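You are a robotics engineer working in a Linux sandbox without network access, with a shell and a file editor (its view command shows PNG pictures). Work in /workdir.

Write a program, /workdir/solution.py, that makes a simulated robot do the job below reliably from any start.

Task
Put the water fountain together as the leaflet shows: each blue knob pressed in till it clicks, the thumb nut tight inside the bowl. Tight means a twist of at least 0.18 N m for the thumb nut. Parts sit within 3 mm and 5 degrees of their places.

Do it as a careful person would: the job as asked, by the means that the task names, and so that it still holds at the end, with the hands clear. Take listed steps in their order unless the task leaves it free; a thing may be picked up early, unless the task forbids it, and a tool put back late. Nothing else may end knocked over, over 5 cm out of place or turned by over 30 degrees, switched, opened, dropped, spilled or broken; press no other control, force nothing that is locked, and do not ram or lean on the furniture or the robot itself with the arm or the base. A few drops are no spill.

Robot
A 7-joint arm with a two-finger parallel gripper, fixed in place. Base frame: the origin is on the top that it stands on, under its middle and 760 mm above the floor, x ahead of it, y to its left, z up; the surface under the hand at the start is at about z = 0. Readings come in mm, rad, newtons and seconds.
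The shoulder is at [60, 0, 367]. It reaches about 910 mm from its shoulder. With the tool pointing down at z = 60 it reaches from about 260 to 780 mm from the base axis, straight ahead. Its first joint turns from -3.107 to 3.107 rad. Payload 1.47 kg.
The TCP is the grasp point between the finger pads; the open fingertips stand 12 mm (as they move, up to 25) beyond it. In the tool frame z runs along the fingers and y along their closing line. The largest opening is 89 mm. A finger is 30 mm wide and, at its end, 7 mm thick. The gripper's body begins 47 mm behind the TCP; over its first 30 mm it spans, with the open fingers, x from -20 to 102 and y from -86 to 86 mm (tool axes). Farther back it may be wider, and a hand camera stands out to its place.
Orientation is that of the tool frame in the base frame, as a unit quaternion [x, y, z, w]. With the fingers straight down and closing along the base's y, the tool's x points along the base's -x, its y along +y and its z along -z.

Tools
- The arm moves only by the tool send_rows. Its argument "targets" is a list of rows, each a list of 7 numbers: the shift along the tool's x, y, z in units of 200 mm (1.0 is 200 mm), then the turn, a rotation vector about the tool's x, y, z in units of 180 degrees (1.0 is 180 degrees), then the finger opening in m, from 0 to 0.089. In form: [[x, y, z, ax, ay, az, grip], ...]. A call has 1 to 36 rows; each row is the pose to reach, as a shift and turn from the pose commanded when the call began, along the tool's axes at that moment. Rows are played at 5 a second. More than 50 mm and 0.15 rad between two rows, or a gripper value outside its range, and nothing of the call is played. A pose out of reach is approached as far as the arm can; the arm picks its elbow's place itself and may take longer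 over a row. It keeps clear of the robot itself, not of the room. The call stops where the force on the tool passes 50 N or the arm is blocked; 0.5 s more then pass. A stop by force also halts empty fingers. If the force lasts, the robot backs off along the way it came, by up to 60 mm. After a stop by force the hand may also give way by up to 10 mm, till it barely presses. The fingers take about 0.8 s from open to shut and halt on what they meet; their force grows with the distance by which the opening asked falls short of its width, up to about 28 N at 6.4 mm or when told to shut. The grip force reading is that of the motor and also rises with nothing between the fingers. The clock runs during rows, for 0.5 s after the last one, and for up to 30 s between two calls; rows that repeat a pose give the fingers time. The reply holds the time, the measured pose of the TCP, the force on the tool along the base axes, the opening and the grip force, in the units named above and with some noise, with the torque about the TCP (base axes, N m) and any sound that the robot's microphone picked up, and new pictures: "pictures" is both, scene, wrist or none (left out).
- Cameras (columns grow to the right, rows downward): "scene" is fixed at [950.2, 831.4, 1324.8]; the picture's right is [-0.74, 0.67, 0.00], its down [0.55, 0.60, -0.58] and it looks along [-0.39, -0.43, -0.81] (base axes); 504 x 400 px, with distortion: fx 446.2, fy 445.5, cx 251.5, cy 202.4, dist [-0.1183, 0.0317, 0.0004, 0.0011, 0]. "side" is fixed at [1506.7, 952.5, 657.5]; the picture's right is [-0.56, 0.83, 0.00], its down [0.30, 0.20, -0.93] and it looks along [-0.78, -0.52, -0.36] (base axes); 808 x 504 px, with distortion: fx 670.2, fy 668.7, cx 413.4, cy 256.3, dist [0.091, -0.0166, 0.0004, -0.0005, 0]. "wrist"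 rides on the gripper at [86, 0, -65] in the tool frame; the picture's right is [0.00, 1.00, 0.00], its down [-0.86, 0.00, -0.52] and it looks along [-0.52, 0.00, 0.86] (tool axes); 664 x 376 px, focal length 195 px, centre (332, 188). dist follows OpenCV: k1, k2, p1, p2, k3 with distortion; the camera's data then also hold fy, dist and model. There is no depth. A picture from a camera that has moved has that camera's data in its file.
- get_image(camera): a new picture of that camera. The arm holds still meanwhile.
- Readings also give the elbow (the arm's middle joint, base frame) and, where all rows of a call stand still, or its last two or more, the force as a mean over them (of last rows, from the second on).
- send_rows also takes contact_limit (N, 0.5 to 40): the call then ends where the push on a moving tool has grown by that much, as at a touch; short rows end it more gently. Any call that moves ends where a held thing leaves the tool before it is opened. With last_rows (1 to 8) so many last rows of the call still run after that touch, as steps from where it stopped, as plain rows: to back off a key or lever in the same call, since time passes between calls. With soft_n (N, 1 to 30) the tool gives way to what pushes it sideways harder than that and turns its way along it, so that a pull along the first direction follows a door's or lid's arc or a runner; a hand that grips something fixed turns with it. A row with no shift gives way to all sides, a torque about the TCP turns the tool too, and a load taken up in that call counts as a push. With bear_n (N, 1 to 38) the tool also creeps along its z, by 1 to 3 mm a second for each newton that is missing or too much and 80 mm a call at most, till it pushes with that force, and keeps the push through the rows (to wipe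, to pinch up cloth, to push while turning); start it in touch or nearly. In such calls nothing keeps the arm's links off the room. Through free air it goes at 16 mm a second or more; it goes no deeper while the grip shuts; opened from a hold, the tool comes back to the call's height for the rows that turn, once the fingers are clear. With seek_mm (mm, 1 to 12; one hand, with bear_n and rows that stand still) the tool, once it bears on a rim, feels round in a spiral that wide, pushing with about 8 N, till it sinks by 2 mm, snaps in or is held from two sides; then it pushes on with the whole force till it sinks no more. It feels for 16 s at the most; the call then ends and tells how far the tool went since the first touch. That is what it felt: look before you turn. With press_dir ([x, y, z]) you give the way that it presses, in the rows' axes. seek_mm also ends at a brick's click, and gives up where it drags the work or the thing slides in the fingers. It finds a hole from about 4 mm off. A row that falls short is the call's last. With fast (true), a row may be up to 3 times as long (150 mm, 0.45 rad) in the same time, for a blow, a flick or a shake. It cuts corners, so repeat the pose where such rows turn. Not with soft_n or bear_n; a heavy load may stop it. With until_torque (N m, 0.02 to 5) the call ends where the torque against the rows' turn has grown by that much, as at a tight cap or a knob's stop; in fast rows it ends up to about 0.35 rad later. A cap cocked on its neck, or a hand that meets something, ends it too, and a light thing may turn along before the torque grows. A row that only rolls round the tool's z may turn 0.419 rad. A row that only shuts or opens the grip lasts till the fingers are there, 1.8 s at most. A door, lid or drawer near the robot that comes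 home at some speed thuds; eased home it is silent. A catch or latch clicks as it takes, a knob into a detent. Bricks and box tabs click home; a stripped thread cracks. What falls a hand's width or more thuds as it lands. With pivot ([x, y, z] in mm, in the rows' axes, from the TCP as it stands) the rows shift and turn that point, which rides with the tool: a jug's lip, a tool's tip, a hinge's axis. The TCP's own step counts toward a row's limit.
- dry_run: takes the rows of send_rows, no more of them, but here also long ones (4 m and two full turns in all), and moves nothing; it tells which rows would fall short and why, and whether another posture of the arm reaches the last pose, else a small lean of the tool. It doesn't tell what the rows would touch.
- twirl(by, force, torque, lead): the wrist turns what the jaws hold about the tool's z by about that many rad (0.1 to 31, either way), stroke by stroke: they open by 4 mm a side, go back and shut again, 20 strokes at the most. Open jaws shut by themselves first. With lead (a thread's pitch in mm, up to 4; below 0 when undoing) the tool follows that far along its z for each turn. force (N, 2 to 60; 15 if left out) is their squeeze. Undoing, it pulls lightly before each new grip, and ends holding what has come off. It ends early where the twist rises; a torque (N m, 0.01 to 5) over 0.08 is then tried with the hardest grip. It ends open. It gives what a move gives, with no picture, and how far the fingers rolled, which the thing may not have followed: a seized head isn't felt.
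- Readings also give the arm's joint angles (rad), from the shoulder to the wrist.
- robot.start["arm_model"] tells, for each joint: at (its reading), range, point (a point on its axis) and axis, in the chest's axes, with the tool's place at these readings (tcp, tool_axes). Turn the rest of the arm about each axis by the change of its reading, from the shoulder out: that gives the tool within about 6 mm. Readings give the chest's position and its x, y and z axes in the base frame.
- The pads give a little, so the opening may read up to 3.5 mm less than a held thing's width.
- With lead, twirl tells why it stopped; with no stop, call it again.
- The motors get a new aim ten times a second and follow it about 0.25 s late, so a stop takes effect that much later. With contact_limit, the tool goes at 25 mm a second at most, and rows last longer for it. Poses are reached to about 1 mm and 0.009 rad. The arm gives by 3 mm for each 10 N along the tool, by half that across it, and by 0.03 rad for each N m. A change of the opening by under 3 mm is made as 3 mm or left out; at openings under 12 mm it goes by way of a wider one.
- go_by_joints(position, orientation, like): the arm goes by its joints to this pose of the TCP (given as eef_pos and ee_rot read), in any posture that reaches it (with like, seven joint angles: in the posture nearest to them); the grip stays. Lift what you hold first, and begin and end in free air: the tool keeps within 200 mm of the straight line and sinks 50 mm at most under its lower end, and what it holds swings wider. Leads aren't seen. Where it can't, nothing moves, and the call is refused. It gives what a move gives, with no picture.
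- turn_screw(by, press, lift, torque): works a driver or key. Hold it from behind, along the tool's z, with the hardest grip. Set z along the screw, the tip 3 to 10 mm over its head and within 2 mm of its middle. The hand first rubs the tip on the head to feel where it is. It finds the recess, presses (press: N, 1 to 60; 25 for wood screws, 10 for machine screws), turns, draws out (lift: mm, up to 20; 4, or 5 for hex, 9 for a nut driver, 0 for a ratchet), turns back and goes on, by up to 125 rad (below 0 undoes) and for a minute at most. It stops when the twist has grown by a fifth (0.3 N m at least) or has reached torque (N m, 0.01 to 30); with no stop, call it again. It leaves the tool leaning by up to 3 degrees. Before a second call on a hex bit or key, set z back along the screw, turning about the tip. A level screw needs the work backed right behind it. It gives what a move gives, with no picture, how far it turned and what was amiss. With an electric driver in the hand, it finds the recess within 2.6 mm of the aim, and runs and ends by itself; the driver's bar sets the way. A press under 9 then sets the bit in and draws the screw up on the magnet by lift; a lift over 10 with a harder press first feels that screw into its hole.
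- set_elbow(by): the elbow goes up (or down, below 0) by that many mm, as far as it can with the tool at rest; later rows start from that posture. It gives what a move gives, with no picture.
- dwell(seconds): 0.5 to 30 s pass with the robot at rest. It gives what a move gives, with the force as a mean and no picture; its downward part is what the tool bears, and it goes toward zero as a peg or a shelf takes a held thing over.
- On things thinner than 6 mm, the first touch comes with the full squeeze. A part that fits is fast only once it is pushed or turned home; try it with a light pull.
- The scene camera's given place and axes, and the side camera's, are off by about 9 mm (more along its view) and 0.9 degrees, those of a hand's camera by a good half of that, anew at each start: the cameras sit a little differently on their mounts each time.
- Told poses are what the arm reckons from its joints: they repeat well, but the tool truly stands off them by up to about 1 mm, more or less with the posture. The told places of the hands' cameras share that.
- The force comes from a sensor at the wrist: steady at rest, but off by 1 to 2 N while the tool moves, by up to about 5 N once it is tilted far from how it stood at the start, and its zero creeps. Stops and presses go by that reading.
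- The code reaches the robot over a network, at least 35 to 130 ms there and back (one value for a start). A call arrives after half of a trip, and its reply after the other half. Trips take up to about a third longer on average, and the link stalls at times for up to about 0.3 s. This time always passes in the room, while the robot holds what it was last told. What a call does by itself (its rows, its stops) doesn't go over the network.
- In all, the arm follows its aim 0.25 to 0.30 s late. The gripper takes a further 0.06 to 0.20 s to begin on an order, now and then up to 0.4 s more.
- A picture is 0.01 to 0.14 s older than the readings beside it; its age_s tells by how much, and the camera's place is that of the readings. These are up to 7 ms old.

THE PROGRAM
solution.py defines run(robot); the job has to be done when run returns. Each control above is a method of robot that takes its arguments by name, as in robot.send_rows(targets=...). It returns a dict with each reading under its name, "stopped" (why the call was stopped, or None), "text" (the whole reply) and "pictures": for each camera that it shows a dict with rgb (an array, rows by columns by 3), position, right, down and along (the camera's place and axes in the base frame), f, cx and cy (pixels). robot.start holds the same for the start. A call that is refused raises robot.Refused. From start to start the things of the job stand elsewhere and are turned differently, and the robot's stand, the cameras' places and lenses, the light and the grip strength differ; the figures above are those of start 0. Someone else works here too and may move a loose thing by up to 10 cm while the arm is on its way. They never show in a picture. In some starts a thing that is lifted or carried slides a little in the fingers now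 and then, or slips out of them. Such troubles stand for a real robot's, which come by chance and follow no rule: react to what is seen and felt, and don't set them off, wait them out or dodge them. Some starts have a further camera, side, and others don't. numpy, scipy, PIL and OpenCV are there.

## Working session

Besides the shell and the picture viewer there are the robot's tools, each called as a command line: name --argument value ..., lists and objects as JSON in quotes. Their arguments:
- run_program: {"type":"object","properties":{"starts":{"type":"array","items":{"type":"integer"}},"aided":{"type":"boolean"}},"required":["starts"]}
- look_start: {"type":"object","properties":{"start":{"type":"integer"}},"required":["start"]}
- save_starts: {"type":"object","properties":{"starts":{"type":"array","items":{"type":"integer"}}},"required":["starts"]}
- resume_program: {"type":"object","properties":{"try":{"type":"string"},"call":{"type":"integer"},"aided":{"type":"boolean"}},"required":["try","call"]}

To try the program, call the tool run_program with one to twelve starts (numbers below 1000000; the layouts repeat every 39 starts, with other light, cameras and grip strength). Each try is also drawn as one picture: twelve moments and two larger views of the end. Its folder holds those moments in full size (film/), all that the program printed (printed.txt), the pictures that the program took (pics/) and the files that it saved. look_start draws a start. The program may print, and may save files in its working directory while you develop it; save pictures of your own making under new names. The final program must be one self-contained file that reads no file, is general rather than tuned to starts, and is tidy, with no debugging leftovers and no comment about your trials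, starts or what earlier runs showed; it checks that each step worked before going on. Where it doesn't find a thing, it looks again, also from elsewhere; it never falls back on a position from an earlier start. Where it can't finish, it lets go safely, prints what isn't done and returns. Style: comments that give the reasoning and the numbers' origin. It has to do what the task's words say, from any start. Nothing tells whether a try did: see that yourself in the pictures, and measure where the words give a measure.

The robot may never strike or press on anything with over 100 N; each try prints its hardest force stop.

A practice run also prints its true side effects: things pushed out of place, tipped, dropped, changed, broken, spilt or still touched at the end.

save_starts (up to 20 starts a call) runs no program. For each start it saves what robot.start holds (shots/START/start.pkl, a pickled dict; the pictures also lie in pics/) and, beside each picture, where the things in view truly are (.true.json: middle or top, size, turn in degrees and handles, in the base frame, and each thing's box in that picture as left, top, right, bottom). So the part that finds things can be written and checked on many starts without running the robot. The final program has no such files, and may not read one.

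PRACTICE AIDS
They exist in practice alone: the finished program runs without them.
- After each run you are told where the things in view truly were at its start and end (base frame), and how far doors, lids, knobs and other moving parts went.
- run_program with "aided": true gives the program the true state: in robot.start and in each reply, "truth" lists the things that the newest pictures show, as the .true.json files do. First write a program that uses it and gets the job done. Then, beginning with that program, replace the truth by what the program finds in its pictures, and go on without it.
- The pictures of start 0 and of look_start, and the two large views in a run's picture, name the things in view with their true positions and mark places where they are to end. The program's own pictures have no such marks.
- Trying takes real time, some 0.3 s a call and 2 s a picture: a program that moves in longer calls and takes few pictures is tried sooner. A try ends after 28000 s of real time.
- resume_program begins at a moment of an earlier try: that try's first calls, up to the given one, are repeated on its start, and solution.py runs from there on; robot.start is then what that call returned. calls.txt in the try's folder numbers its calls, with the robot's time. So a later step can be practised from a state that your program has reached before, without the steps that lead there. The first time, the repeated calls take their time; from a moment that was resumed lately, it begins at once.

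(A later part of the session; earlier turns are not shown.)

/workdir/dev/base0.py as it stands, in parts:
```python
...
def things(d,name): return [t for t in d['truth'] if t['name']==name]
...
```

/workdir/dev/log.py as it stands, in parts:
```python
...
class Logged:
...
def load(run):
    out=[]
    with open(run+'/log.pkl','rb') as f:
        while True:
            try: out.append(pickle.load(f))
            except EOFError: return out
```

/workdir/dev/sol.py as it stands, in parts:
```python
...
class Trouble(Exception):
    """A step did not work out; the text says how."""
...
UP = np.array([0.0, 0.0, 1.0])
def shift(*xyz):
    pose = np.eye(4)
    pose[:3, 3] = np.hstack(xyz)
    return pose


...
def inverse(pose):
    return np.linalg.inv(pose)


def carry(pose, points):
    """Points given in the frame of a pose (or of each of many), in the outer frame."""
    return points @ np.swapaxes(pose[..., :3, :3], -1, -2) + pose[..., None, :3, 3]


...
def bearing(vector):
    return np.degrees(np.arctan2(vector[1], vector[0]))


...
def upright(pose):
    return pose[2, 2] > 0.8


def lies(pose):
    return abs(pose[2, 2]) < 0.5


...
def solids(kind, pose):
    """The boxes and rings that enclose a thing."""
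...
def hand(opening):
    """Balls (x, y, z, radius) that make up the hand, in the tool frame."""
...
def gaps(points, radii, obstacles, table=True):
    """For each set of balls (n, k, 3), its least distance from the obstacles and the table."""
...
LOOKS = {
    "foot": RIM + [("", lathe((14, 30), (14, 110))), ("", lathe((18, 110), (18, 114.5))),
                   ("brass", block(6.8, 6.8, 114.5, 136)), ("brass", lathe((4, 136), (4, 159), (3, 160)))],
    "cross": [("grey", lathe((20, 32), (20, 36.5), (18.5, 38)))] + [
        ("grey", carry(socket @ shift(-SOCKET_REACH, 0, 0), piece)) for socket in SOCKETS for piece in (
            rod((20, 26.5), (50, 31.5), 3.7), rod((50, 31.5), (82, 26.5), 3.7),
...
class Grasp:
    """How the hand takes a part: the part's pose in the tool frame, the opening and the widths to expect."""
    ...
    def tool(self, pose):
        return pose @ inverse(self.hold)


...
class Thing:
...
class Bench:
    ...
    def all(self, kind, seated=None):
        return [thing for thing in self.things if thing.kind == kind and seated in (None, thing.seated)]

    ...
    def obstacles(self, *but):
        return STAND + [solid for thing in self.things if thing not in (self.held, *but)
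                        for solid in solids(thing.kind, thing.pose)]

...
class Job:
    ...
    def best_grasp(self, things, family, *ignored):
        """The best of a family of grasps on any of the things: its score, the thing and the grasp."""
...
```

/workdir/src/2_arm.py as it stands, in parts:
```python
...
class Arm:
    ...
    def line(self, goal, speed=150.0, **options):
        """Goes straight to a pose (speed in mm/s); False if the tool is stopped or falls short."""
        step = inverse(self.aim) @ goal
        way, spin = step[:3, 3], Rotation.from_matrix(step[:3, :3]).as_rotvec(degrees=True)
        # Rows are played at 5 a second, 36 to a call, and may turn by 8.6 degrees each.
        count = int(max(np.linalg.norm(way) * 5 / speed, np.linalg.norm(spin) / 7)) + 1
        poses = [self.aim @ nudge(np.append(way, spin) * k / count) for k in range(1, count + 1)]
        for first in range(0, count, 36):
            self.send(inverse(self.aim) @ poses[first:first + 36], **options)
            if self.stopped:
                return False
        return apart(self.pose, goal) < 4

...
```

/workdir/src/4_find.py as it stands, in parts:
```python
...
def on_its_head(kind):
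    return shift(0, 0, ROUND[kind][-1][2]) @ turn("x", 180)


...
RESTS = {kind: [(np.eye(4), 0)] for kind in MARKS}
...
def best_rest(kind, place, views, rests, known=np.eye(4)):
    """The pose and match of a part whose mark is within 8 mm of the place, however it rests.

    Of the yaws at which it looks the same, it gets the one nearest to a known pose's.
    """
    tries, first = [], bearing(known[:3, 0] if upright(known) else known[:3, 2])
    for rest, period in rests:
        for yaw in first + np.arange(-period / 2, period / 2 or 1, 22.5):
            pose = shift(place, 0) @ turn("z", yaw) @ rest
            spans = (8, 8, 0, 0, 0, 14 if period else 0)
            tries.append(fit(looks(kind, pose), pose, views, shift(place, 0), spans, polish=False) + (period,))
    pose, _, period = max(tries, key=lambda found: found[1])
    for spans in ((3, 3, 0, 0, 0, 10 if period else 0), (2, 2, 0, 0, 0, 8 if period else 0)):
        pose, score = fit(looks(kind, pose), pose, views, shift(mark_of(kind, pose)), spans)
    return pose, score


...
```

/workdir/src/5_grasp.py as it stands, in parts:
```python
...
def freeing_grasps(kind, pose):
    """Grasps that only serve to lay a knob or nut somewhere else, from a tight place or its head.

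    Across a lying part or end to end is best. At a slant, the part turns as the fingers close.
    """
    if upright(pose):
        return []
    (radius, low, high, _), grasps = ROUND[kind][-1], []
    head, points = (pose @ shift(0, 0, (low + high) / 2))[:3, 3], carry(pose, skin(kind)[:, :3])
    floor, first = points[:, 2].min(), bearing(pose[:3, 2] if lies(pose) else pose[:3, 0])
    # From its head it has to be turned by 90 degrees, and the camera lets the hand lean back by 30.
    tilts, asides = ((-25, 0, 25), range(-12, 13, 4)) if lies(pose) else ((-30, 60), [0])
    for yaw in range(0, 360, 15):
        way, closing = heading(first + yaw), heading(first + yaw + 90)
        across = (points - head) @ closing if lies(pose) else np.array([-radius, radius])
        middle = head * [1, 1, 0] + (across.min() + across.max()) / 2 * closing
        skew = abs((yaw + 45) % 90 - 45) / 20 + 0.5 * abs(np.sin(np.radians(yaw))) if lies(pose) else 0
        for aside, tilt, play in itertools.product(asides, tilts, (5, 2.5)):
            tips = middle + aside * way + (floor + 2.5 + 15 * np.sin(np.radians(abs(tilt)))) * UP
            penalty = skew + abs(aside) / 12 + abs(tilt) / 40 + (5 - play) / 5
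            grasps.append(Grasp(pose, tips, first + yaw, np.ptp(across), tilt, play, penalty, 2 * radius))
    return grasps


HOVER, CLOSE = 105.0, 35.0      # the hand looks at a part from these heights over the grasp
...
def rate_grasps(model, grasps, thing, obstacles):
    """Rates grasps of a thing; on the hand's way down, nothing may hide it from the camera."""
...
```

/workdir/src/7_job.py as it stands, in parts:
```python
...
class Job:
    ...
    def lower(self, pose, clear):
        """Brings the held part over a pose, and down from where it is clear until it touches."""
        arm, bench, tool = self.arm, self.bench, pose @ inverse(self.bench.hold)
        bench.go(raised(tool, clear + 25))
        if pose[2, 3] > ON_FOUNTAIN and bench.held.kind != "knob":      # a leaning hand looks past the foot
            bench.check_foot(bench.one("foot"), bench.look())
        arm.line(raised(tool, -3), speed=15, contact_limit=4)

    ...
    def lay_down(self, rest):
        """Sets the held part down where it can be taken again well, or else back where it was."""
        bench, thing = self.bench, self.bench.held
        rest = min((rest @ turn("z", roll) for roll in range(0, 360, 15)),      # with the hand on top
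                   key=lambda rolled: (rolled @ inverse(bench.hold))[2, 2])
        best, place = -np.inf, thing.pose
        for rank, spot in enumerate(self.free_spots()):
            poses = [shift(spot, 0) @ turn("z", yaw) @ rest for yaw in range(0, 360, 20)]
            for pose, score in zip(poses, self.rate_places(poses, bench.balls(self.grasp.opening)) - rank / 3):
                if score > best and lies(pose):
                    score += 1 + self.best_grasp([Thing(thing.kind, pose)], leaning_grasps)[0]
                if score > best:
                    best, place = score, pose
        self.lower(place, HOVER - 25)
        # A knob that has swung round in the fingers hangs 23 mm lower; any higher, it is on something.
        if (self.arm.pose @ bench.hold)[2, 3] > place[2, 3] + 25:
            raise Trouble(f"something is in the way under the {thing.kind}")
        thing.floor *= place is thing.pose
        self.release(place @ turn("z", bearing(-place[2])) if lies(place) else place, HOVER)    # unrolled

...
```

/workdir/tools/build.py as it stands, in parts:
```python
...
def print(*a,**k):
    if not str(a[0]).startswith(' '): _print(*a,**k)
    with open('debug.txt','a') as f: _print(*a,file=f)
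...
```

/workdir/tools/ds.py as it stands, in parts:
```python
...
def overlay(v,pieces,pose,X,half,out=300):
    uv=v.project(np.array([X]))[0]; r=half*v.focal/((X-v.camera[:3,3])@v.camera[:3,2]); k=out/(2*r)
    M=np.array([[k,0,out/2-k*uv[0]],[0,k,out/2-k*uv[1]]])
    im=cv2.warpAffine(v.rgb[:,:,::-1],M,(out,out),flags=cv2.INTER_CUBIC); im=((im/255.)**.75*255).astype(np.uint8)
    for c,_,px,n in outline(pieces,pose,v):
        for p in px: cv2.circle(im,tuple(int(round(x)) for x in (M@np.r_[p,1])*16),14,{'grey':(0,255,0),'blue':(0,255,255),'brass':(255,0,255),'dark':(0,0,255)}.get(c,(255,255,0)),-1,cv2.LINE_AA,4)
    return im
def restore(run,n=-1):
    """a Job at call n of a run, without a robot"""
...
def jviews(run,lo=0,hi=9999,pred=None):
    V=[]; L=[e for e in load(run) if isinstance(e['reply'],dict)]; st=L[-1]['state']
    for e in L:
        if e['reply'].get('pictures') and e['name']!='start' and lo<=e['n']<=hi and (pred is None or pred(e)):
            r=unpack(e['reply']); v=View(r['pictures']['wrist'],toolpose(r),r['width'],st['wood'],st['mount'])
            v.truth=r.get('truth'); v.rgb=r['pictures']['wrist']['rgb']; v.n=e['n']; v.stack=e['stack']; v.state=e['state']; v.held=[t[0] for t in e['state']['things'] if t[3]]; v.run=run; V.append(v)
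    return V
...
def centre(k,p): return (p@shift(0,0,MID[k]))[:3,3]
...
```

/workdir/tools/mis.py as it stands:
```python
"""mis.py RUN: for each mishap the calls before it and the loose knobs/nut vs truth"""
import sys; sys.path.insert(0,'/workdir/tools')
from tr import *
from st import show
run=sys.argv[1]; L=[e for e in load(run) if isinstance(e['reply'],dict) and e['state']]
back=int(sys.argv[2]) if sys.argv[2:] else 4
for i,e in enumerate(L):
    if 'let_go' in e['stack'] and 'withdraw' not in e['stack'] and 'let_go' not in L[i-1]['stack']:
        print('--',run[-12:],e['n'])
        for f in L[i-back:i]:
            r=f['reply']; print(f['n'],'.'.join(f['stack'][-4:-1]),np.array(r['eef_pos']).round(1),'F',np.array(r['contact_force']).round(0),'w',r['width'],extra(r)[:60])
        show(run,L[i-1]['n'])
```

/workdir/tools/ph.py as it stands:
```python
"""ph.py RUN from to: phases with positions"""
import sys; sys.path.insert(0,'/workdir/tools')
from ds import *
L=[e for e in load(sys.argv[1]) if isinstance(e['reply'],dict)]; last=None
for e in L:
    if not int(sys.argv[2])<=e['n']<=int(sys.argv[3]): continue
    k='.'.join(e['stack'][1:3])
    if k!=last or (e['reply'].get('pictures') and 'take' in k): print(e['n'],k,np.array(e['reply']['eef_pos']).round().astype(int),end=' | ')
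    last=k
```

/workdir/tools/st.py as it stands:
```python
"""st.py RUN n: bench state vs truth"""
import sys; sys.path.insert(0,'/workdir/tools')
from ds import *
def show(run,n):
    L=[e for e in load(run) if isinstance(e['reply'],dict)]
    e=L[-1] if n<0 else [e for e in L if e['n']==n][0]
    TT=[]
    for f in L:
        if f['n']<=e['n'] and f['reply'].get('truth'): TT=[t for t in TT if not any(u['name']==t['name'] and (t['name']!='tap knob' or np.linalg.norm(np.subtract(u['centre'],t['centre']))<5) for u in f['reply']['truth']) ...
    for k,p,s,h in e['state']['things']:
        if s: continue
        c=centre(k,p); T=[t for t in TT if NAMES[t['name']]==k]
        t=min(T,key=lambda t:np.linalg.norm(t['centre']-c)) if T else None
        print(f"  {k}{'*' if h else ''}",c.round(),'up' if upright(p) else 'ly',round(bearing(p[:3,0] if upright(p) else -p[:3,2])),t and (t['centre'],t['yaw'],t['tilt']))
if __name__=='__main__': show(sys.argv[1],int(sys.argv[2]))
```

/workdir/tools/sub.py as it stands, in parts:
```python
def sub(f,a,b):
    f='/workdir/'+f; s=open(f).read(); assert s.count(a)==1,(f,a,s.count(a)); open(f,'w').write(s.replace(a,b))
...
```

```bash
cd /workdir; cat > /tmp/a.py <<'E'
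import sys; sys.path.insert(0,'/workdir/tools')
from tr import *
run='runs/028_start269'
V=jviews(run,150,166,lambda e:'take' in e['stack'])
ims=[]
for v in V:
    ks=[t for t in v.state['things'] if t[0]=='knob' and not t[2]]
    k=min(ks,key=lambda t:np.linalg.norm(t[1][:2,3]-[262,294]))
    print(v.n,v.tool[:3,3].round(),[(centre('knob',t[1]).round(1),round(bearing(-t[1][:3,2]))) for t in ks],[(t['centre'],t['yaw'],t['tilt']) for t in v.truth if t['name']=='tap knob' and t['centre'][2]<50])
    ims.append(overlay(v,LOOKS['knob'],k[1],np.array([280,296,10.]),70,400))
cv2.imwrite('/tmp/o.png',np.hstack(ims))
J=restore(run,167); B=J.bench;A=J.arm
print(A.pose.round(2))
H=hand(28.4)
for t in B.things:
    P=carry(A.pose,H[:,:3]); g=gaps(P[:,None],np.zeros(1),solids(t.kind,t.pose),table=False)-H[:,3]
    k=g.argmin()
    if g[k]<30: print(t.kind,t.pose[:3,3].round(),g[k].round(1),H[k].round(1),P[k].round())
for e in load(run):
    if e['n'] in(166,167,168): print(e['kw'],e['reply']['t'],e['reply']['moment'],e['reply']['contact_force'],e['reply']['eef_pos'])
E
python /tmp/a.py; python tools/tr.py runs/028_start266 222 236 knob | cut -c1-250
```

```text
159 [291. 218. 134.] [(array([294.5, 245.8,  11.3]), 46), (array([259.2, 293.1,  11.3]), -169)] [([261.0, 294.0, 12.0], -167.0, 90), ([312.0, 300.0, 12.0], -33.0, 90)]
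162 [276. 296. 135.] [(array([294.5, 245.8,  11.3]), 46), (array([259.2, 293.1,  11.3]), -169)] [([261.0, 294.0, 12.0], -167.0, 90), ([312.0, 300.0, 12.0], -33.0, 90)]
165 [278. 297.  65.] [(array([261.6, 294.1,  11.3]), -170), (array([313.1, 300. ,  11.3]), 61)] [([261.0, 294.0, 12.0], -167.0, 90), ([312.0, 300.0, 12.0], -33.0, 90)]
[[ -0.96  -0.18  -0.2  277.3 ]
 [ -0.17   0.98  -0.04 297.4 ]
 [  0.21  -0.    -0.98  36.8 ]
 [  0.     0.     0.     1.  ]]
holder [260. 431.   0.] 3.3 [-9.  25.2 12.8  0. ] [279. 323.  22.]
knob [245. 291.  11.] 2.6 [ -3.  -14.2  24.8   0. ] [278. 283.  12.]
knob [322. 315.  11.] 7.2 [-15.  -14.2  18.8   0. ] [290. 285.  15.]
{'targets': [[-9.797818965296301e-05, 0.0009512403451728347, -2.0825897483973676e-05, 0.0005613166275429382, -1.1038605246583146e-12, -0.0026407871062971984, 0.029]]} 288.4 [0.02, -0.11, 0.01] [-0.7, -0.1, 0.5] [278.3, 296.9, 64.6]
{'targets': [[-0.018192272945558443, 4.030198397231288e-13, 0.08558791506441941, -1.4767246220905272e-18, -1.787895037118122e-17, -4.36617094186159e-19, 0.029], [-0.036384545891116886, 8.060396794462576e-13, 0.17117583012883897, -1.7137385463164366e-18, -1.787895037118122e-17, -4.869959589846573e-19, 0.029]], 'contact_limit': 6} 290.5 [0.01, -0.2, 0.01] [-1.3, -0.1, 0.4] [277.3, 297.4, 36.8]
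{'targets': [[0.0, 0.0, 0.0, 0.0, 0.0, 0.0, 0.0364], [0.0, 0.0, 0.0, 0.0, 0.0, 0.0, 0.0364]]} 291.7 [-0.02, -0.13, 0.02] [-0.9, 0.2, 0.4] [277.4, 297.3, 36.8]
222 358s take.look.send  [197.8 309.5 136.6] F [ 0.2 -0.4 -0.2] w 32.0  knob[-0.6 -0.2 -0. ] t0 knob[ 0.4 -1.1  0.7] t90 knob[-0.2 -0.6 -0. ] t0 knob[-0.3 -0.9  0. ] t180
223 359s take.line.send  [197.6 312.6 136.6] F [ 0.3 -0.5  0. ] w 32.0  
224 362s take.line.send {'contact_limit': 6} [197.2 312.4  66.5] F [ 0.3 -0.5  0.1] w 32.0  
225 363s take.look.send  [197.1 312.2  66.5] F [ 0.2 -0.4 -0.1] w 32.0  knob[-0.6 -0.2 -0. ] t0 knob[ 0.4 -1.1  0.7] t90 knob[-0.2 -0.6 -0. ] t0 knob[-1.6 -1.6  0. ] t180
226 364s take.line.send  [197.2 312.3  66.5] F [ 0.2 -0.4  0. ] w 32.0  
227 366s take.line.send {'contact_limit': 6} [197.3 312.6  31.3] F [ 0.3 -0.3  0. ] w 32.0  
228 367s take.jaws.send  [197.2 312.5  31.3] F [ 0.2 -0.3  0.2] w 22.8  
229 369s step.line.send  [197.1 311.9 136.5] F [ 0.2 -0.4 -0.2] w 22.8  
230 370s lower.go.travel  [197.1 312.  136.3] F [ 0.3 -0.3 -0.5] w 22.8  
231 378s lower.line.send {'contact_limit': 4} [197.4 312.3  31.8] F [ 0.  -0.4 -0.3] w 22.8  
232 379s lower.line.send {'contact_limit': 4} [197.7 312.3  31.5] F [ 0.3 -0.1 -0.1] w 22.8 stopped in row 1: the force on the tool changed by as much as was asked; the commanded pose now lies on the row's line, as far along as the tool got 
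233 380s release.jaws.send  [197.6 312.3  31.5] F [ 0.1 -0.2 -0.1] w 33.2  
234 382s release.line.send  [196.9 312.3 136.9] F [ 0.6 -0.5  0. ] w 33.2  
235 384s travel.line.send  [196.8 311.5 196.5] F [ 0.5 -0.5  0. ] w 33.2  
236 385s look_from.go.travel  [254.7 272.6 205.2] F [ 0.2 -0.1 -0.2] w 33.2  
```

View /tmp/o.png

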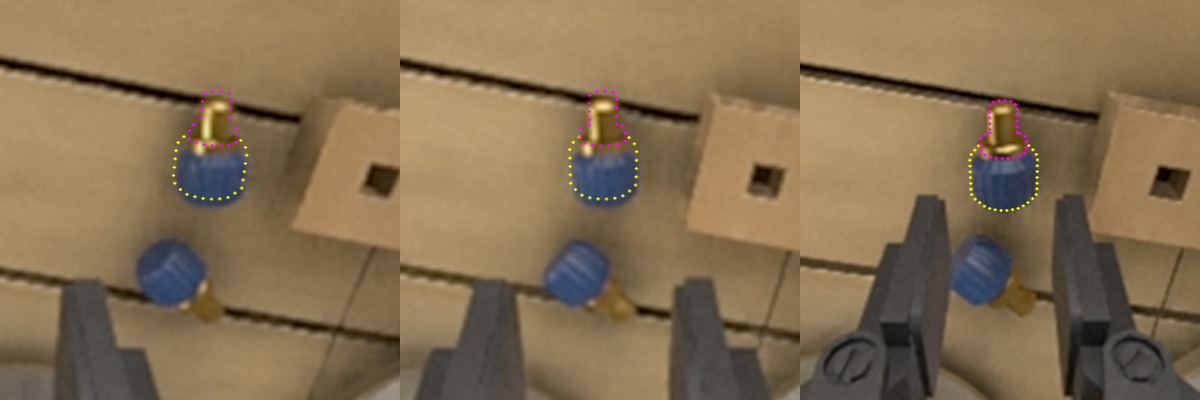

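```bash
cd /workdir; cat dev/inject.py; cat tools/build.py; cat > /tmp/e.py <<'E'
import sys; sys.path.insert(0,'tools')
from sub import *
sub('src/4_find.py',"bearing(known[:3, 0] if upright(known) else known[:3, 2])","bearing(known[:3, 2] if lies(known) else known[:3, 0])")
sub('src/5_grasp.py','''    # From its head it has to be turned by 90 degrees, and the camera lets the hand lean back by 30.
    tilts, asides = ((-25, 0, 25), range(-12, 13, 4)) if lies(pose) else ((-30, 60), [0])''','''    # From its head it is turned by 90 degrees; over the table the hand can lean from -40 to 58.
    tilts, asides = ((-25, 0, 25), range(-12, 13, 4)) if lies(pose) else ((-36, 54), [0])''')
sub('src/7_job.py','''        self.lower(place, HOVER - 25)
''','''        if place is thing.pose:
            self.failed.append(place @ inverse(bench.hold))
        self.lower(place, HOVER - 25)
''')
sub('src/2_arm.py','''        step = inverse(self.aim) @ goal
''','''        if "contact_limit" in options:  # on something rigid, a touch at 25 mm/s can peak at 50 N
            speed = 15.0
        step = inverse(self.aim) @ goal
''')
sub('src/7_job.py',"speed=15, contact_limit=4","contact_limit=4")
E
python /tmp/e.py; cat > /tmp/a.py <<'E'
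import sys; sys.path.insert(0,'/workdir/tools')
from ds import *
import itertools
for kind in ('knob','nut'):
  for place in ((196,305),(450,-100),(560,200),(250,40)):
    J=restore('runs/028_start266',221); B=J.bench
    B.things=[t for t in B.things if t.seated or t.kind!=kind]
    t=Thing(kind,shift(place,0)@on_its_head(kind)); B.things.append(t)
    G=freeing_grasps(kind,t.pose); sc=rate_grasps(J.arm.model,G,t,B.obstacles(t))
    for sel in (0,1):
        idx=[i for i in range(len(G)) if (i//2)%2==sel]
        i=idx[np.argmax(sc[idx])]; g=G[i]
        if not np.isfinite(sc[i]): print(kind,place,sel,'none'); continue
        B.held,B.hold,J.grasp=t,g.hold,g
        out=[]
        def lower(p,c): out.append(p); raise KeyError
        J.lower=lower
        try: J.lay_down(RESTS[kind][0][0])
        except KeyError: pass
        T=out[0]@inverse(g.hold)
        print(kind,place,sel,sc[i].round(1),out[0][:3,3].round(),lies(out[0]),T[2,3].round(),np.degrees(np.arcsin(T[2,0])).round())
        B.held=None
E
python /tmp/a.py
```

```text
"""Drops parts on purpose (development only) to exercise the recovery."""
import sys, numpy as np
from log import Logged
class Dropping(Logged):
    def __init__(s,robot,plan):
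        super().__init__(robot); s.plan=dict(plan); s.legs=0
    def __getattr__(s,name):
        inner=Logged.__getattr__(s,name)
        def call(**kw):
            fr=sys._getframe(1); st=[]; B=None
            while fr and fr.f_code.co_name!='run':
                st.append(fr.f_code.co_name); o=fr.f_locals.get('self'); fr=fr.f_back
                o=getattr(o,'bench',o)
                if type(o).__name__=='Bench': B=o
            if B and B.held and B.held.kind in s.plan and 'bring' in st:
                ph=s.plan[B.held.kind]
                s.legs+= name=='go_by_joints'
                if (ph=='hover' and kw.get('contact_limit')==4) or (name=='go_by_joints' and ph==s.legs) or (kw.get('contact_limit')==4):
                    print('INJECT',B.held.kind,ph,np.round(s.last['eef_pos'])); del s.plan[B.held.kind]
                    w=min(s.last['width']+9,89)/1000
                    s._r.send_rows(targets=[[0,0,0,0,0,0,w]]*4); s.n+=1
                    d=s._r.send_rows(targets=[[0,0,0,0,0,0,0]]*2); s.n+=1; s._put('inject',{},d); s.last=d
                    return d
            else: s.legs=0
            return inner(**kw)
        return call
"""build.py [final|dev|exp FILE]: joins src/*.py into dev/sol.py, and writes solution.py"""
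import sys,glob
src=''.join(open(f).read() for f in sorted(glob.glob('/workdir/src/[0-9]_*.py'))).rstrip('\n')+'\n'
open('/workdir/dev/sol.py','w').write(src)
src=src+'''
_print=print
def print(*a,**k):
    if not str(a[0]).startswith(' '): _print(*a,**k)
    with open('debug.txt','a') as f: _print(*a,file=f)
''' if sys.argv[1:] and sys.argv[1]!='final' else src
mode=sys.argv[1] if len(sys.argv)>1 else None
if mode=='final': open('/workdir/solution.py','w').write(''.join(l for l in src.splitlines(True) if '# DEBUG' not in l))
elif mode=='dev':
    open('/workdir/solution.py','w').write(src+'''
import sys; sys.path.insert(0,'/workdir/dev')
from log import Logged
_run=run
def run(robot): _run(Logged(robot))
''')
elif mode=='exp': open('/workdir/solution.py','w').write(src+"\nimport sys; sys.path.insert(0,'/workdir/dev')\nfrom log import Logged\n"+open(sys.argv[2]).read())
knob (196, 305) 0 -1.2 [566.   0.  11.] True 26.0 54.0
knob (196, 305) 1 -3.8 [558.   3.  11.] True 31.0 -36.0
knob (450, -100) 0 -1.1 [566.   0.  11.] True 26.0 54.0
knob (450, -100) 1 -2.7 [558.   3.  11.] True 31.0 -36.0
knob (560, 200) 0 -1.2 [566.   0.  11.] True 26.0 54.0
knob (560, 200) 1 -2.1 [558.   3.  11.] True 31.0 -36.0
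knob (250, 40) 0 -1.3 [566.   0.  11.] True 26.0 54.0
knob (250, 40) 1 -7.9 [558.   3.  11.] True 31.0 -36.0
nut (196, 305) 0 -1.6 [566.   0.  17.] True 30.0 51.0
nut (196, 305) 1 -4.4 [574.  50.  17.] True 36.0 -33.0
nut (450, -100) 0 -1.1 [566.   0.  17.] True 30.0 51.0
nut (450, -100) 1 -2.7 [574.  50.  17.] True 36.0 -33.0
nut (560, 200) 0 -1.2 [566.   0.  17.] True 30.0 51.0
nut (560, 200) 1 -2.1 [574.  50.  17.] True 36.0 -33.0
nut (250, 40) 0 -1.3 [566.   0.  17.] True 30.0 51.0
nut (250, 40) 1 -7.9 [574.  50.  17.] True 36.0 -33.0
```

```bash
cd /workdir; cat runs/02[0-8]*/printed.txt | grep "^With" | sed 's/[0-9]\+ mm/N mm/' | sort | uniq -c | sort -rn; ls -d runs/02[0-8]* | wc -l; cat > dev/exp_head.py <<'E'

_choose=Job.choose
todo={'knob':2,'nut':1}
def choose(self,kind):
    if todo.get(kind):
        def fam(kind,pose):
            if not lies(pose): return []
            head=(pose@shift(0,0,25 if kind=='knob' else 39))[:3,3]
            return [Grasp(pose,head*[1,1,0]+14.5*UP,bearing(pose[:3,2]),22.6 if kind=='knob' else 29,54)]+[Grasp(pose,head*[1,1,0]+11.5*UP,bearing(-pose[:3,2]),22.6 if kind=='knob' else 29,-36)]
        _,thing,grasp=self.best_grasp(self.bench.all(kind,seated=False),fam)
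        if thing: return thing,grasp,on_its_head(kind)
    return _choose(self,kind)
Job.choose=choose
_lay=Job.lay_down
def lay_down(self,rest):
    kind=self.bench.held.kind
    _lay(self,rest)
    if rest[2,2]<-.9:
        todo[kind]-=1; raise Trouble('STOOD ON HEAD')
Job.lay_down=lay_down
_run=run
def run(robot): _run(Logged(robot))
E
python tools/build.py exp dev/exp_head.py
```

```text
     14 With the knob: a part slipped out of the fingers.
     12 With the knob: the fingers cannot get at the knob.
      7 With the nut: a part slipped out of the fingers.
      4 With the washer: a part slipped out of the fingers.
      4 With the knob: there is no room to look.
      4 With the cross: a part slipped out of the fingers.
      3 With the knob: the fingers did not get round the knob.
      2 With the washer: the fingers cannot get at the washer.
      2 With the knob: the hand did not get down to the knob.
      2 With the knob: no knob is to be seen.
      2 With the knob: a place is out of the arm's reach.
      2 With the cross: the foot is not where it was.
      2 With the bowl: a part slipped out of the fingers.
      1 With the sieve: a part slipped out of the fingers.
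      1 With the lid: the lid does not sit right.
      1 With the lid: the lid did not go on.
      1 With the knob: the fingers closed to N mm on the knob.
      1 With the knob: the arm did not get through (the arm was blocked (forearm on the robot's body); the commanded pose is now the measured one).
      1 With the knob: the arm cannot look over the table.
      1 With the bowl: the fingers closed to N mm on the bowl.
      1 With the bowl: the fingers cannot get at the bowl.
47
```

run_program --starts '[275,276,295]' --aided true

```text
start 275: the program ran to its end; ended at 1207 s after 570 calls; force stops 0; side effects: none; picture: runs/029_start275/film.png
truly, at the start (base frame, mm): fountain foot middle [381.0, 150.0, 80.0], turned 94.0 degrees; tap cross middle [424.0, -53.0, 19.0], turned 151.0 degrees; cork washer middle [382.0, -336.0, 4.0], turned -137.0 degrees; glass bowl middle [245.0, -180.0, 38.0], turned 90.0 degrees; ice sieve middle [385.0, 475.0, 16.0], turned 90.0 degrees; domed lid middle [423.0, 323.0, 33.0], turned 94.0 degrees; tap knob middle [296.0, 346.0, 12.0], turned 47.0 degrees; tap knob middle [297.0, 298.0, 12.0], turned -175.0 degrees; tap knob middle [382.0, 591.0, 12.0], turned -15.0 degrees; tap knob middle [329.0, 579.0, 12.0], turned 14.0 degrees; thumb nut middle [232.0, -362.0, 16.0], turned 125.0 degrees; knob holder middle [260.0, 490.0, 10.0], turned 180.0 degrees; leaflet middle [83.0, 635.0, 133.0], turned 78.0 degrees
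truly, at the end (base frame, mm): fountain foot middle [381.0, 150.0, 80.0], turned 94.0 degrees; tap cross middle [381.0, 150.0, 118.0], turned -177.0 degrees; cork washer middle [382.0, 151.0, 141.0], turned -45.0 degrees; glass bowl middle [381.0, 151.0, 182.0], turned -117.0 degrees; ice sieve middle [381.0, 151.0, 220.0], turned 51.0 degrees; domed lid middle [381.0, 150.0, 248.0], turned 77.0 degrees; tap knob middle [289.0, 145.0, 142.0], turned -162.0 degrees; tap knob middle [473.0, 156.0, 142.0], turned -114.0 degrees; tap knob middle [375.0, 242.0, 142.0], turned 34.0 degrees; tap knob middle [386.0, 58.0, 142.0], turned -27.0 degrees; thumb nut middle [381.0, 150.0, 174.0], turned 174.0 degrees
With the knob: STOOD ON HEAD.
With the knob: STOOD ON HEAD.
With the nut: STOOD ON HEAD.
The fountain is put together.

start 276: the program ran to its end; ended at 962 s after 441 calls; force stops 0; side effects: none; picture: runs/029_start276/film.png
truly, at the start (base frame, mm): fountain foot middle [329.0, 147.0, 80.0], turned 88.0 degrees; tap cross middle [349.0, -55.0, 19.0], turned 139.0 degrees; cork washer middle [337.0, -320.0, 4.0], turned -113.0 degrees; glass bowl middle [229.0, -61.0, 38.0], turned 105.0 degrees; ice sieve middle [335.0, 475.0, 16.0], turned 90.0 degrees; domed lid middle [380.0, 312.0, 33.0], turned 90.0 degrees; tap knob middle [268.0, 374.0, 12.0], turned 130.0 degrees; tap knob middle [263.0, 306.0, 12.0], turned -40.0 degrees; tap knob middle [277.0, 625.0, 12.0], turned 138.0 degrees; tap knob middle [212.0, 625.0, 12.0], turned -45.0 degrees; thumb nut middle [189.0, -307.0, 16.0], turned 110.0 degrees; knob holder middle [210.0, 490.0, 10.0], turned 180.0 degrees; leaflet middle [3.0, 494.0, 133.0], turned 69.0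 degrees
truly, at the end (base frame, mm): fountain foot middle [329.0, 147.0, 80.0], turned 88.0 degrees; tap cross middle [329.0, 147.0, 118.0], turned 178.0 degrees; cork washer middle [329.0, 147.0, 141.0], turned 5.0 degrees; glass bowl middle [328.0, 147.0, 182.0], turned -122.0 degrees; ice sieve middle [329.0, 147.0, 220.0], turned 58.0 degrees; domed lid middle [329.0, 148.0, 248.0], turned 104.0 degrees; tap knob middle [326.0, 55.0, 142.0], turned -33.0 degrees; tap knob middle [332.0, 239.0, 142.0], turned 40.0 degrees; tap knob middle [421.0, 144.0, 142.0], turned 13.0 degrees; tap knob middle [237.0, 150.0, 142.0], turned 88.0 degrees; thumb nut middle [329.0, 147.0, 174.0], turned 168.0 degrees
With the nut: STOOD ON HEAD.
The fountain is put together.

start 295: the program ran to its end; ended at 1291 s after 628 calls; force stops 0; side effects: none; picture: runs/029_start295/film.png
truly, at the start (base frame, mm): fountain foot middle [378.0, 100.0, 80.0], turned 86.0 degrees; tap cross middle [473.0, -104.0, 19.0], turned 161.0 degrees; cork washer middle [390.0, -275.0, 4.0], turned 20.0 degrees; glass bowl middle [245.0, -230.0, 38.0], turned 90.0 degrees; ice sieve middle [385.0, 425.0, 16.0], turned 90.0 degrees; domed lid middle [430.0, 262.0, 33.0], turned 90.0 degrees; tap knob middle [293.0, 226.0, 12.0], turned -59.0 degrees; tap knob middle [404.0, 531.0, 12.0], turned 130.0 degrees; tap knob middle [340.0, 328.0, 12.0], turned 2.0 degrees; tap knob middle [290.0, 299.0, 12.0], turned -176.0 degrees; thumb nut middle [289.0, -333.0, 16.0], turned 79.0 degrees
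truly, at the end (base frame, mm): fountain foot middle [378.0, 100.0, 80.0], turned 86.0 degrees; tap cross middle [378.0, 100.0, 118.0], turned 176.0 degrees; cork washer middle [379.0, 99.0, 141.0], turned 106.0 degrees; glass bowl middle [378.0, 100.0, 182.0], turned -139.0 degrees; ice sieve middle [378.0, 100.0, 220.0], turned 40.0 degrees; domed lid middle [378.0, 99.0, 248.0], turned 86.0 degrees; tap knob middle [385.0, 191.0, 142.0], turned 26.0 degrees; tap knob middle [371.0, 8.0, 142.0], turned -64.0 degrees; tap knob middle [286.0, 107.0, 142.0], turned 85.0 degrees; tap knob middle [470.0, 93.0, 142.0], turned -122.0 degrees; thumb nut middle [378.0, 100.0, 174.0], turned 160.0 degrees
With the knob: STOOD ON HEAD.
With the knob: STOOD ON HEAD.
With the nut: STOOD ON HEAD.
The fountain is put together.
```

```bash
cd /workdir; python tools/build.py dev
```

```text
(no output)
```

run_program --starts '[266,300,301,302,303,304]' --aided true

```text
start 266: the program ran to its end; ended at 946 s after 474 calls; force stops 0; side effects: none; picture: runs/030_start266/film.png
truly, at the start (base frame, mm): fountain foot middle [350.0, 140.0, 80.0], turned 90.0 degrees; tap cross middle [365.0, -57.0, 19.0], turned 136.0 degrees; cork washer middle [301.0, -363.0, 4.0], turned 0.0 degrees; glass bowl middle [218.0, -158.0, 38.0], turned 100.0 degrees; ice sieve middle [335.0, 475.0, 16.0], turned 90.0 degrees; domed lid middle [380.0, 312.0, 33.0], turned 90.0 degrees; tap knob middle [208.0, 301.0, 12.0], turned -21.0 degrees; tap knob middle [283.0, 327.0, 12.0], turned 36.0 degrees; tap knob middle [321.0, 606.0, 12.0], turned -105.0 degrees; tap knob middle [242.0, 435.0, 12.0], turned -104.0 degrees; thumb nut middle [302.0, -290.0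, 16.0], turned -46.0 degrees
truly, at the end (base frame, mm): fountain foot middle [350.0, 140.0, 80.0], turned 89.0 degrees; tap cross middle [350.0, 140.0, 118.0], turned 179.0 degrees; cork washer middle [351.0, 140.0, 141.0], turned 104.0 degrees; glass bowl middle [350.0, 141.0, 182.0], turned -114.0 degrees; ice sieve middle [350.0, 141.0, 220.0], turned 60.0 degrees; domed lid middle [350.0, 140.0, 248.0], turned 69.0 degrees; tap knob middle [351.0, 232.0, 142.0], turned 23.0 degrees; tap knob middle [349.0, 48.0, 142.0], turned -61.0 degrees; tap knob middle [442.0, 139.0, 142.0], turned -31.0 degrees; tap knob middle [258.0, 141.0, 142.0], turned 90.0 degrees; thumb nut middle [350.0, 140.0, 174.0], turned -16.0 degrees
With the lid: a part slipped out of the fingers.
The fountain is put together.

start 300: the program ran to its end; ended at 1031 s after 471 calls; force stops 0; side effects: none; picture: runs/030_start300/film.png
truly, at the start (base frame, mm): fountain foot middle [391.0, 198.0, 80.0], turned 92.0 degrees; tap cross middle [448.0, -44.0, 19.0], turned 133.0 degrees; cork washer middle [267.0, -312.0, 4.0], turned -135.0 degrees; glass bowl middle [245.0, -130.0, 38.0], turned 90.0 degrees; ice sieve middle [381.0, 543.0, 16.0], turned 90.0 degrees; domed lid middle [414.0, 361.0, 33.0], turned 90.0 degrees; tap knob middle [302.0, 376.0, 12.0], turned 108.0 degrees; tap knob middle [355.0, 657.0, 12.0], turned 32.0 degrees; tap knob middle [249.0, 393.0, 12.0], turned 114.0 degrees; tap knob middle [291.0, 676.0, 12.0], turned 11.0 degrees; thumb nut middle [379.0, -244.0, 16.0], turned 78.0 degrees; knob holder middle [260.0, 540.0, 10.0], turned 180.0 degrees; leaflet middle [67.0, 565.0, 133.0], turned 76.0 degrees
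truly, at the end (base frame, mm): fountain foot middle [335.0, 198.0, 80.0], turned 92.0 degrees; tap cross middle [336.0, 198.0, 118.0], turned -178.0 degrees; cork washer middle [336.0, 197.0, 141.0], turned -13.0 degrees; glass bowl middle [335.0, 198.0, 182.0], turned -103.0 degrees; ice sieve middle [335.0, 198.0, 220.0], turned 62.0 degrees; domed lid middle [336.0, 197.0, 248.0], turned 77.0 degrees; tap knob middle [428.0, 201.0, 142.0], turned 48.0 degrees; tap knob middle [333.0, 290.0, 142.0], turned 46.0 degrees; tap knob middle [338.0, 106.0, 142.0], turned 21.0 degrees; tap knob middle [244.0, 196.0, 142.0], turned 121.0 degrees; thumb nut middle [335.0, 198.0, 174.0], turned -88.0 degrees
With the cross: the foot is not where it was.
The fountain is put together.

start 301: the program ran to its end; ended at 1075 s after 523 calls; force stops 0; side effects: none; picture: runs/030_start301/film.png
truly, at the start (base frame, mm): fountain foot middle [400.0, 90.0, 80.0], turned 90.0 degrees; tap cross middle [512.0, -106.0, 19.0], turned 160.0 degrees; cork washer middle [366.0, -316.0, 4.0], turned 84.0 degrees; glass bowl middle [266.0, -118.0, 38.0], turned 83.0 degrees; ice sieve middle [373.0, 414.0, 16.0], turned 91.0 degrees; domed lid middle [430.0, 262.0, 33.0], turned 90.0 degrees; tap knob middle [315.0, 552.0, 12.0], turned 10.0 degrees; tap knob middle [322.0, 285.0, 12.0], turned -44.0 degrees; tap knob middle [268.0, 572.0, 12.0], turned 120.0 degrees; tap knob middle [258.0, 351.0, 25.0], turned 164.0 degrees; thumb nut middle [405.0, -406.0, 16.0], turned 37.0 degrees
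truly, at the end (base frame, mm): fountain foot middle [399.0, 90.0, 80.0], turned 90.0 degrees; tap cross middle [400.0, 90.0, 118.0], turned 180.0 degrees; cork washer middle [400.0, 89.0, 141.0], turned 172.0 degrees; glass bowl middle [400.0, 90.0, 182.0], turned -143.0 degrees; ice sieve middle [399.0, 89.0, 220.0], turned 46.0 degrees; domed lid middle [398.0, 89.0, 248.0], turned 75.0 degrees; tap knob middle [399.0, -2.0, 142.0], turned -33.0 degrees; tap knob middle [492.0, 89.0, 142.0], turned -74.0 degrees; tap knob middle [400.0, 182.0, 142.0], turned 21.0 degrees; tap knob middle [308.0, 90.0, 142.0], turned 119.0 degrees; thumb nut middle [399.0, 90.0, 174.0], turned -31.0 degrees
With the knob: the fingers cannot get at the knob.
The fountain is put together.

start 302: the program ran to its end; ended at 894 s after 402 calls; force stops 0; side effects: none; picture: runs/030_start302/film.png
truly, at the start (base frame, mm): fountain foot middle [400.0, 140.0, 80.0], turned 90.0 degrees; tap cross middle [409.0, -62.0, 19.0], turned 136.0 degrees; cork washer middle [237.0, -287.0, 4.0], turned 25.0 degrees; glass bowl middle [262.0, -145.0, 38.0], turned 74.0 degrees; ice sieve middle [385.0, 475.0, 16.0], turned 90.0 degrees; domed lid middle [430.0, 312.0, 33.0], turned 90.0 degrees; tap knob middle [314.0, 366.0, 12.0], turned 42.0 degrees; tap knob middle [265.0, 253.0, 12.0], turned -64.0 degrees; tap knob middle [290.0, 310.0, 12.0], turned -50.0 degrees; tap knob middle [300.0, 424.0, 11.0], turned -16.0 degrees; thumb nut middle [367.0, -291.0, 16.0], turned 48.0 degrees; knob holder middle [260.0, 490.0, 10.0], turned 180.0 degrees; leaflet middle [52.0, 544.0, 133.0], turned 67.0 degrees
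truly, at the end (base frame, mm): fountain foot middle [400.0, 140.0, 80.0], turned 90.0 degrees; tap cross middle [400.0, 140.0, 118.0], turned 180.0 degrees; cork washer middle [401.0, 140.0, 141.0], turned 145.0 degrees; glass bowl middle [400.0, 140.0, 182.0], turned 43.0 degrees; ice sieve middle [401.0, 139.0, 220.0], turned 59.0 degrees; domed lid middle [400.0, 140.0, 248.0], turned 91.0 degrees; tap knob middle [308.0, 141.0, 142.0], turned 94.0 degrees; tap knob middle [401.0, 232.0, 142.0], turned 71.0 degrees; tap knob middle [399.0, 48.0, 142.0], turned -38.0 degrees; tap knob middle [492.0, 139.0, 142.0], turned 59.0 degrees; thumb nut middle [400.0, 140.0, 174.0], turned -22.0 degrees
The fountain is put together.

start 303: the program ran to its end; ended at 1336 s after 627 calls; force stops 0; side effects: none; picture: runs/030_start303/film.png
truly, at the start (base frame, mm): fountain foot middle [367.0, 104.0, 80.0], turned 86.0 degrees; tap cross middle [508.0, -115.0, 19.0], turned 151.0 degrees; cork washer middle [518.0, -415.0, 4.0], turned -34.0 degrees; glass bowl middle [259.0, -127.0, 38.0], turned 90.0 degrees; ice sieve middle [385.0, 425.0, 16.0], turned 90.0 degrees; domed lid middle [430.0, 262.0, 33.0], turned 90.0 degrees; tap knob middle [325.0, 540.0, 12.0], turned -31.0 degrees; tap knob middle [394.0, 537.0, 12.0], turned -130.0 degrees; tap knob middle [299.0, 403.0, 12.0], turned 93.0 degrees; tap knob middle [306.0, 322.0, 12.0], turned -120.0 degrees; thumb nut middle [317.0, -332.0, 16.0], turned -130.0 degrees; leaflet middle [81.0, 461.0, 133.0], turned 81.0 degrees; knob holder middle [260.0, 440.0, 10.0], turned 180.0 degrees
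truly, at the end (base frame, mm): fountain foot middle [367.0, 104.0, 80.0], turned 86.0 degrees; tap cross middle [367.0, 103.0, 118.0], turned 176.0 degrees; cork washer middle [367.0, 103.0, 141.0], turned 39.0 degrees; glass bowl middle [368.0, 103.0, 182.0], turned 55.0 degrees; ice sieve middle [368.0, 104.0, 220.0], turned 56.0 degrees; domed lid middle [367.0, 103.0, 248.0], turned 103.0 degrees; tap knob middle [360.0, 12.0, 142.0], turned -64.0 degrees; tap knob middle [459.0, 97.0, 142.0], turned 50.0 degrees; tap knob middle [275.0, 110.0, 142.0], turned 86.0 degrees; tap knob middle [373.0, 195.0, 142.0], turned 82.0 degrees; thumb nut middle [367.0, 104.0, 174.0], turned 163.0 degrees
With the washer: a part slipped out of the fingers.
With the nut: a part slipped out of the fingers.
The fountain is put together.

start 304: the program ran to its end; ended at 884 s after 384 calls; force stops 0; side effects: none; picture: runs/030_start304/film.png
truly, at the start (base frame, mm): fountain foot middle [321.0, 2.0, 80.0], turned 91.0 degrees; tap cross middle [406.0, -243.0, 19.0], turned 136.0 degrees; cork washer middle [262.0, -534.0, 4.0], turned 113.0 degrees; glass bowl middle [195.0, -330.0, 38.0], turned 90.0 degrees; ice sieve middle [329.0, 313.0, 16.0], turned 90.0 degrees; domed lid middle [380.0, 162.0, 33.0], turned 90.0 degrees; tap knob middle [271.0, 125.0, 12.0], turned -21.0 degrees; tap knob middle [271.0, 475.0, 12.0], turned -169.0 degrees; tap knob middle [248.0, 188.0, 12.0], turned 100.0 degrees; tap knob middle [347.0, 449.0, 12.0], turned -57.0 degrees; thumb nut middle [416.0, -529.0, 16.0], turned 149.0 degrees
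truly, at the end (base frame, mm): fountain foot middle [321.0, 2.0, 80.0], turned 91.0 degrees; tap cross middle [322.0, 2.0, 118.0], turned 91.0 degrees; cork washer middle [322.0, 1.0, 141.0], turned -127.0 degrees; glass bowl middle [321.0, 2.0, 182.0], turned 165.0 degrees; ice sieve middle [321.0, 3.0, 220.0], turned 31.0 degrees; domed lid middle [321.0, 2.0, 248.0], turned 76.0 degrees; tap knob middle [230.0, 0.0, 142.0], turned -89.0 degrees; tap knob middle [414.0, 4.0, 142.0], turned 2.0 degrees; tap knob middle [320.0, 94.0, 142.0], turned 90.0 degrees; tap knob middle [323.0, -90.0, 142.0], turned -29.0 degrees; thumb nut middle [321.0, 2.0, 174.0], turned -147.0 degrees
The fountain is put together.
```

```bash
cd /workdir; python tools/mis.py runs/030_start301 2 | cut -c1-160; grep -n -B8 -A8 "cannot get" runs/030_start301/debug.txt | cut -c1-60 | tr '\n' ';'; python tools/ph.py runs/030_start301 60 260
```

```text
-- 030_start301 231
229 find_sockets.look_from.go [387.3  40.6 223.9] F [ 0. -0. -0.] w 35.1 
230 find_sockets.look_from.look [387.3  40.6 223.8] F [ 0. -0. -0.] w 35.1 
  leaflet [195. 520.  -0.] up 85 ([99.0, 532.0, 133.0], 85.0, 0)
  lid [430. 262.  33.] up 0 ([430.0, 262.0, 33.0], 90.0, 0)
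  bowl [ 265. -119.   38.] up 0 ([266.0, -118.0, 38.0], 83.0, 0)
  sieve [374. 413.  16.] up 0 ([373.0, 414.0, 16.0], 91.0, 0)
  nut [ 405. -406.   16.] ly 126 ([405.0, -406.0, 16.0], 37.0, 93)
  holder [258. 379.  10.] up 92 ([257.0, 379.0, 10.0], -177.0, 0)
  washer [ 366. -316.    4.] up 0 ([366.0, -316.0, 4.0], 84.0, 0)
  knob [251. 332.  11.] ly 69 ([258.0, 351.0, 25.0], 164.0, 0)
19- near knob [0.42 0.37];20- pitch 0 [ 0.   0.2 -0.3];21- sockets 0.31 [-1.9  0.2];22- near knob [0.55 0.62];23- pitch 4 [0.2 0.  0.6];24- over knob -3.2 -3.2 0.05;25- snap 14;26- sockets 0.31 [-2.3  0.3];27:With the knob: the fingers cannot get at the knob.;28- foot [ 0.6 -0.9] 0.43;29- sockets 0.3 [ 0.1 -0.2];30- near knob [0.32 0.25];31- over knob -3.0 -3.0 0.07;32- snap 18;33- near washer [0.72 0.72];34- over washer -0.1 -0.3 0.45;35- released -0.4 0.44;60 step.fasten [401  84 175] | 63 step.find_sockets [389  63 225] | 66 step.take [487 297 224] | 68 step.take [341 604 132] | 71 step.take [270 567 133] | 74 step.take [270 568  63] | 78 step.line [270 568 132] | 79 step.lay_down [445 436 134] | 87 step.find_sockets [521 -98 156] | 94 step.take [433  21 229] | 100 step.take [ 607 -177  136] | 103 step.take [ 556 -116  136] | 106 step.take [ 554 -115   66] | 110 step.line [ 554 -116  136] | 111 step.bring [ 555 -115  226] | 118 step.fasten [419 192 164] | 125 step.find_sockets [418 191 236] | 132 step.take [442 136 220] | 136 step.take [272 623 136] | 139 step.take [295 545 136] | 142 step.take [295 546  66] | 146 step.line [294 545 135] | 147 step.bring [294 546 256] | 152 step.fasten [418 -12 162] | 160 step.find_sockets [417 -13 234] | 167 step.take [475 141 204] | 172 step.take [269 347 136] | 175 step.take [328 293 136] | 178 step.take [329 292  67] | 182 step.line [329 293 137] |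 183 step.lay_down [329 292 196] | 191 step.find_sockets [543 -98 150] | 196 step.take [432  21 228] | 202 step.take [ 607 -177  136] | 205 step.take [ 555 -116  136] | 208 step.take [ 554 -114   67] | 212 step.line [ 555 -114  137] | 213 step.bring [ 554 -114  196] | 219 step.fasten [510  80 161] | 226 step.find_sockets [503  87 227] | 231 let_go.jaws [387  41 224] | 232 let_go.line [387  40 329] | 233 survey.tour [411 129 337] | 254 step.find_sockets [513 107 222] | 257 step.take [390 117 219] | 
```

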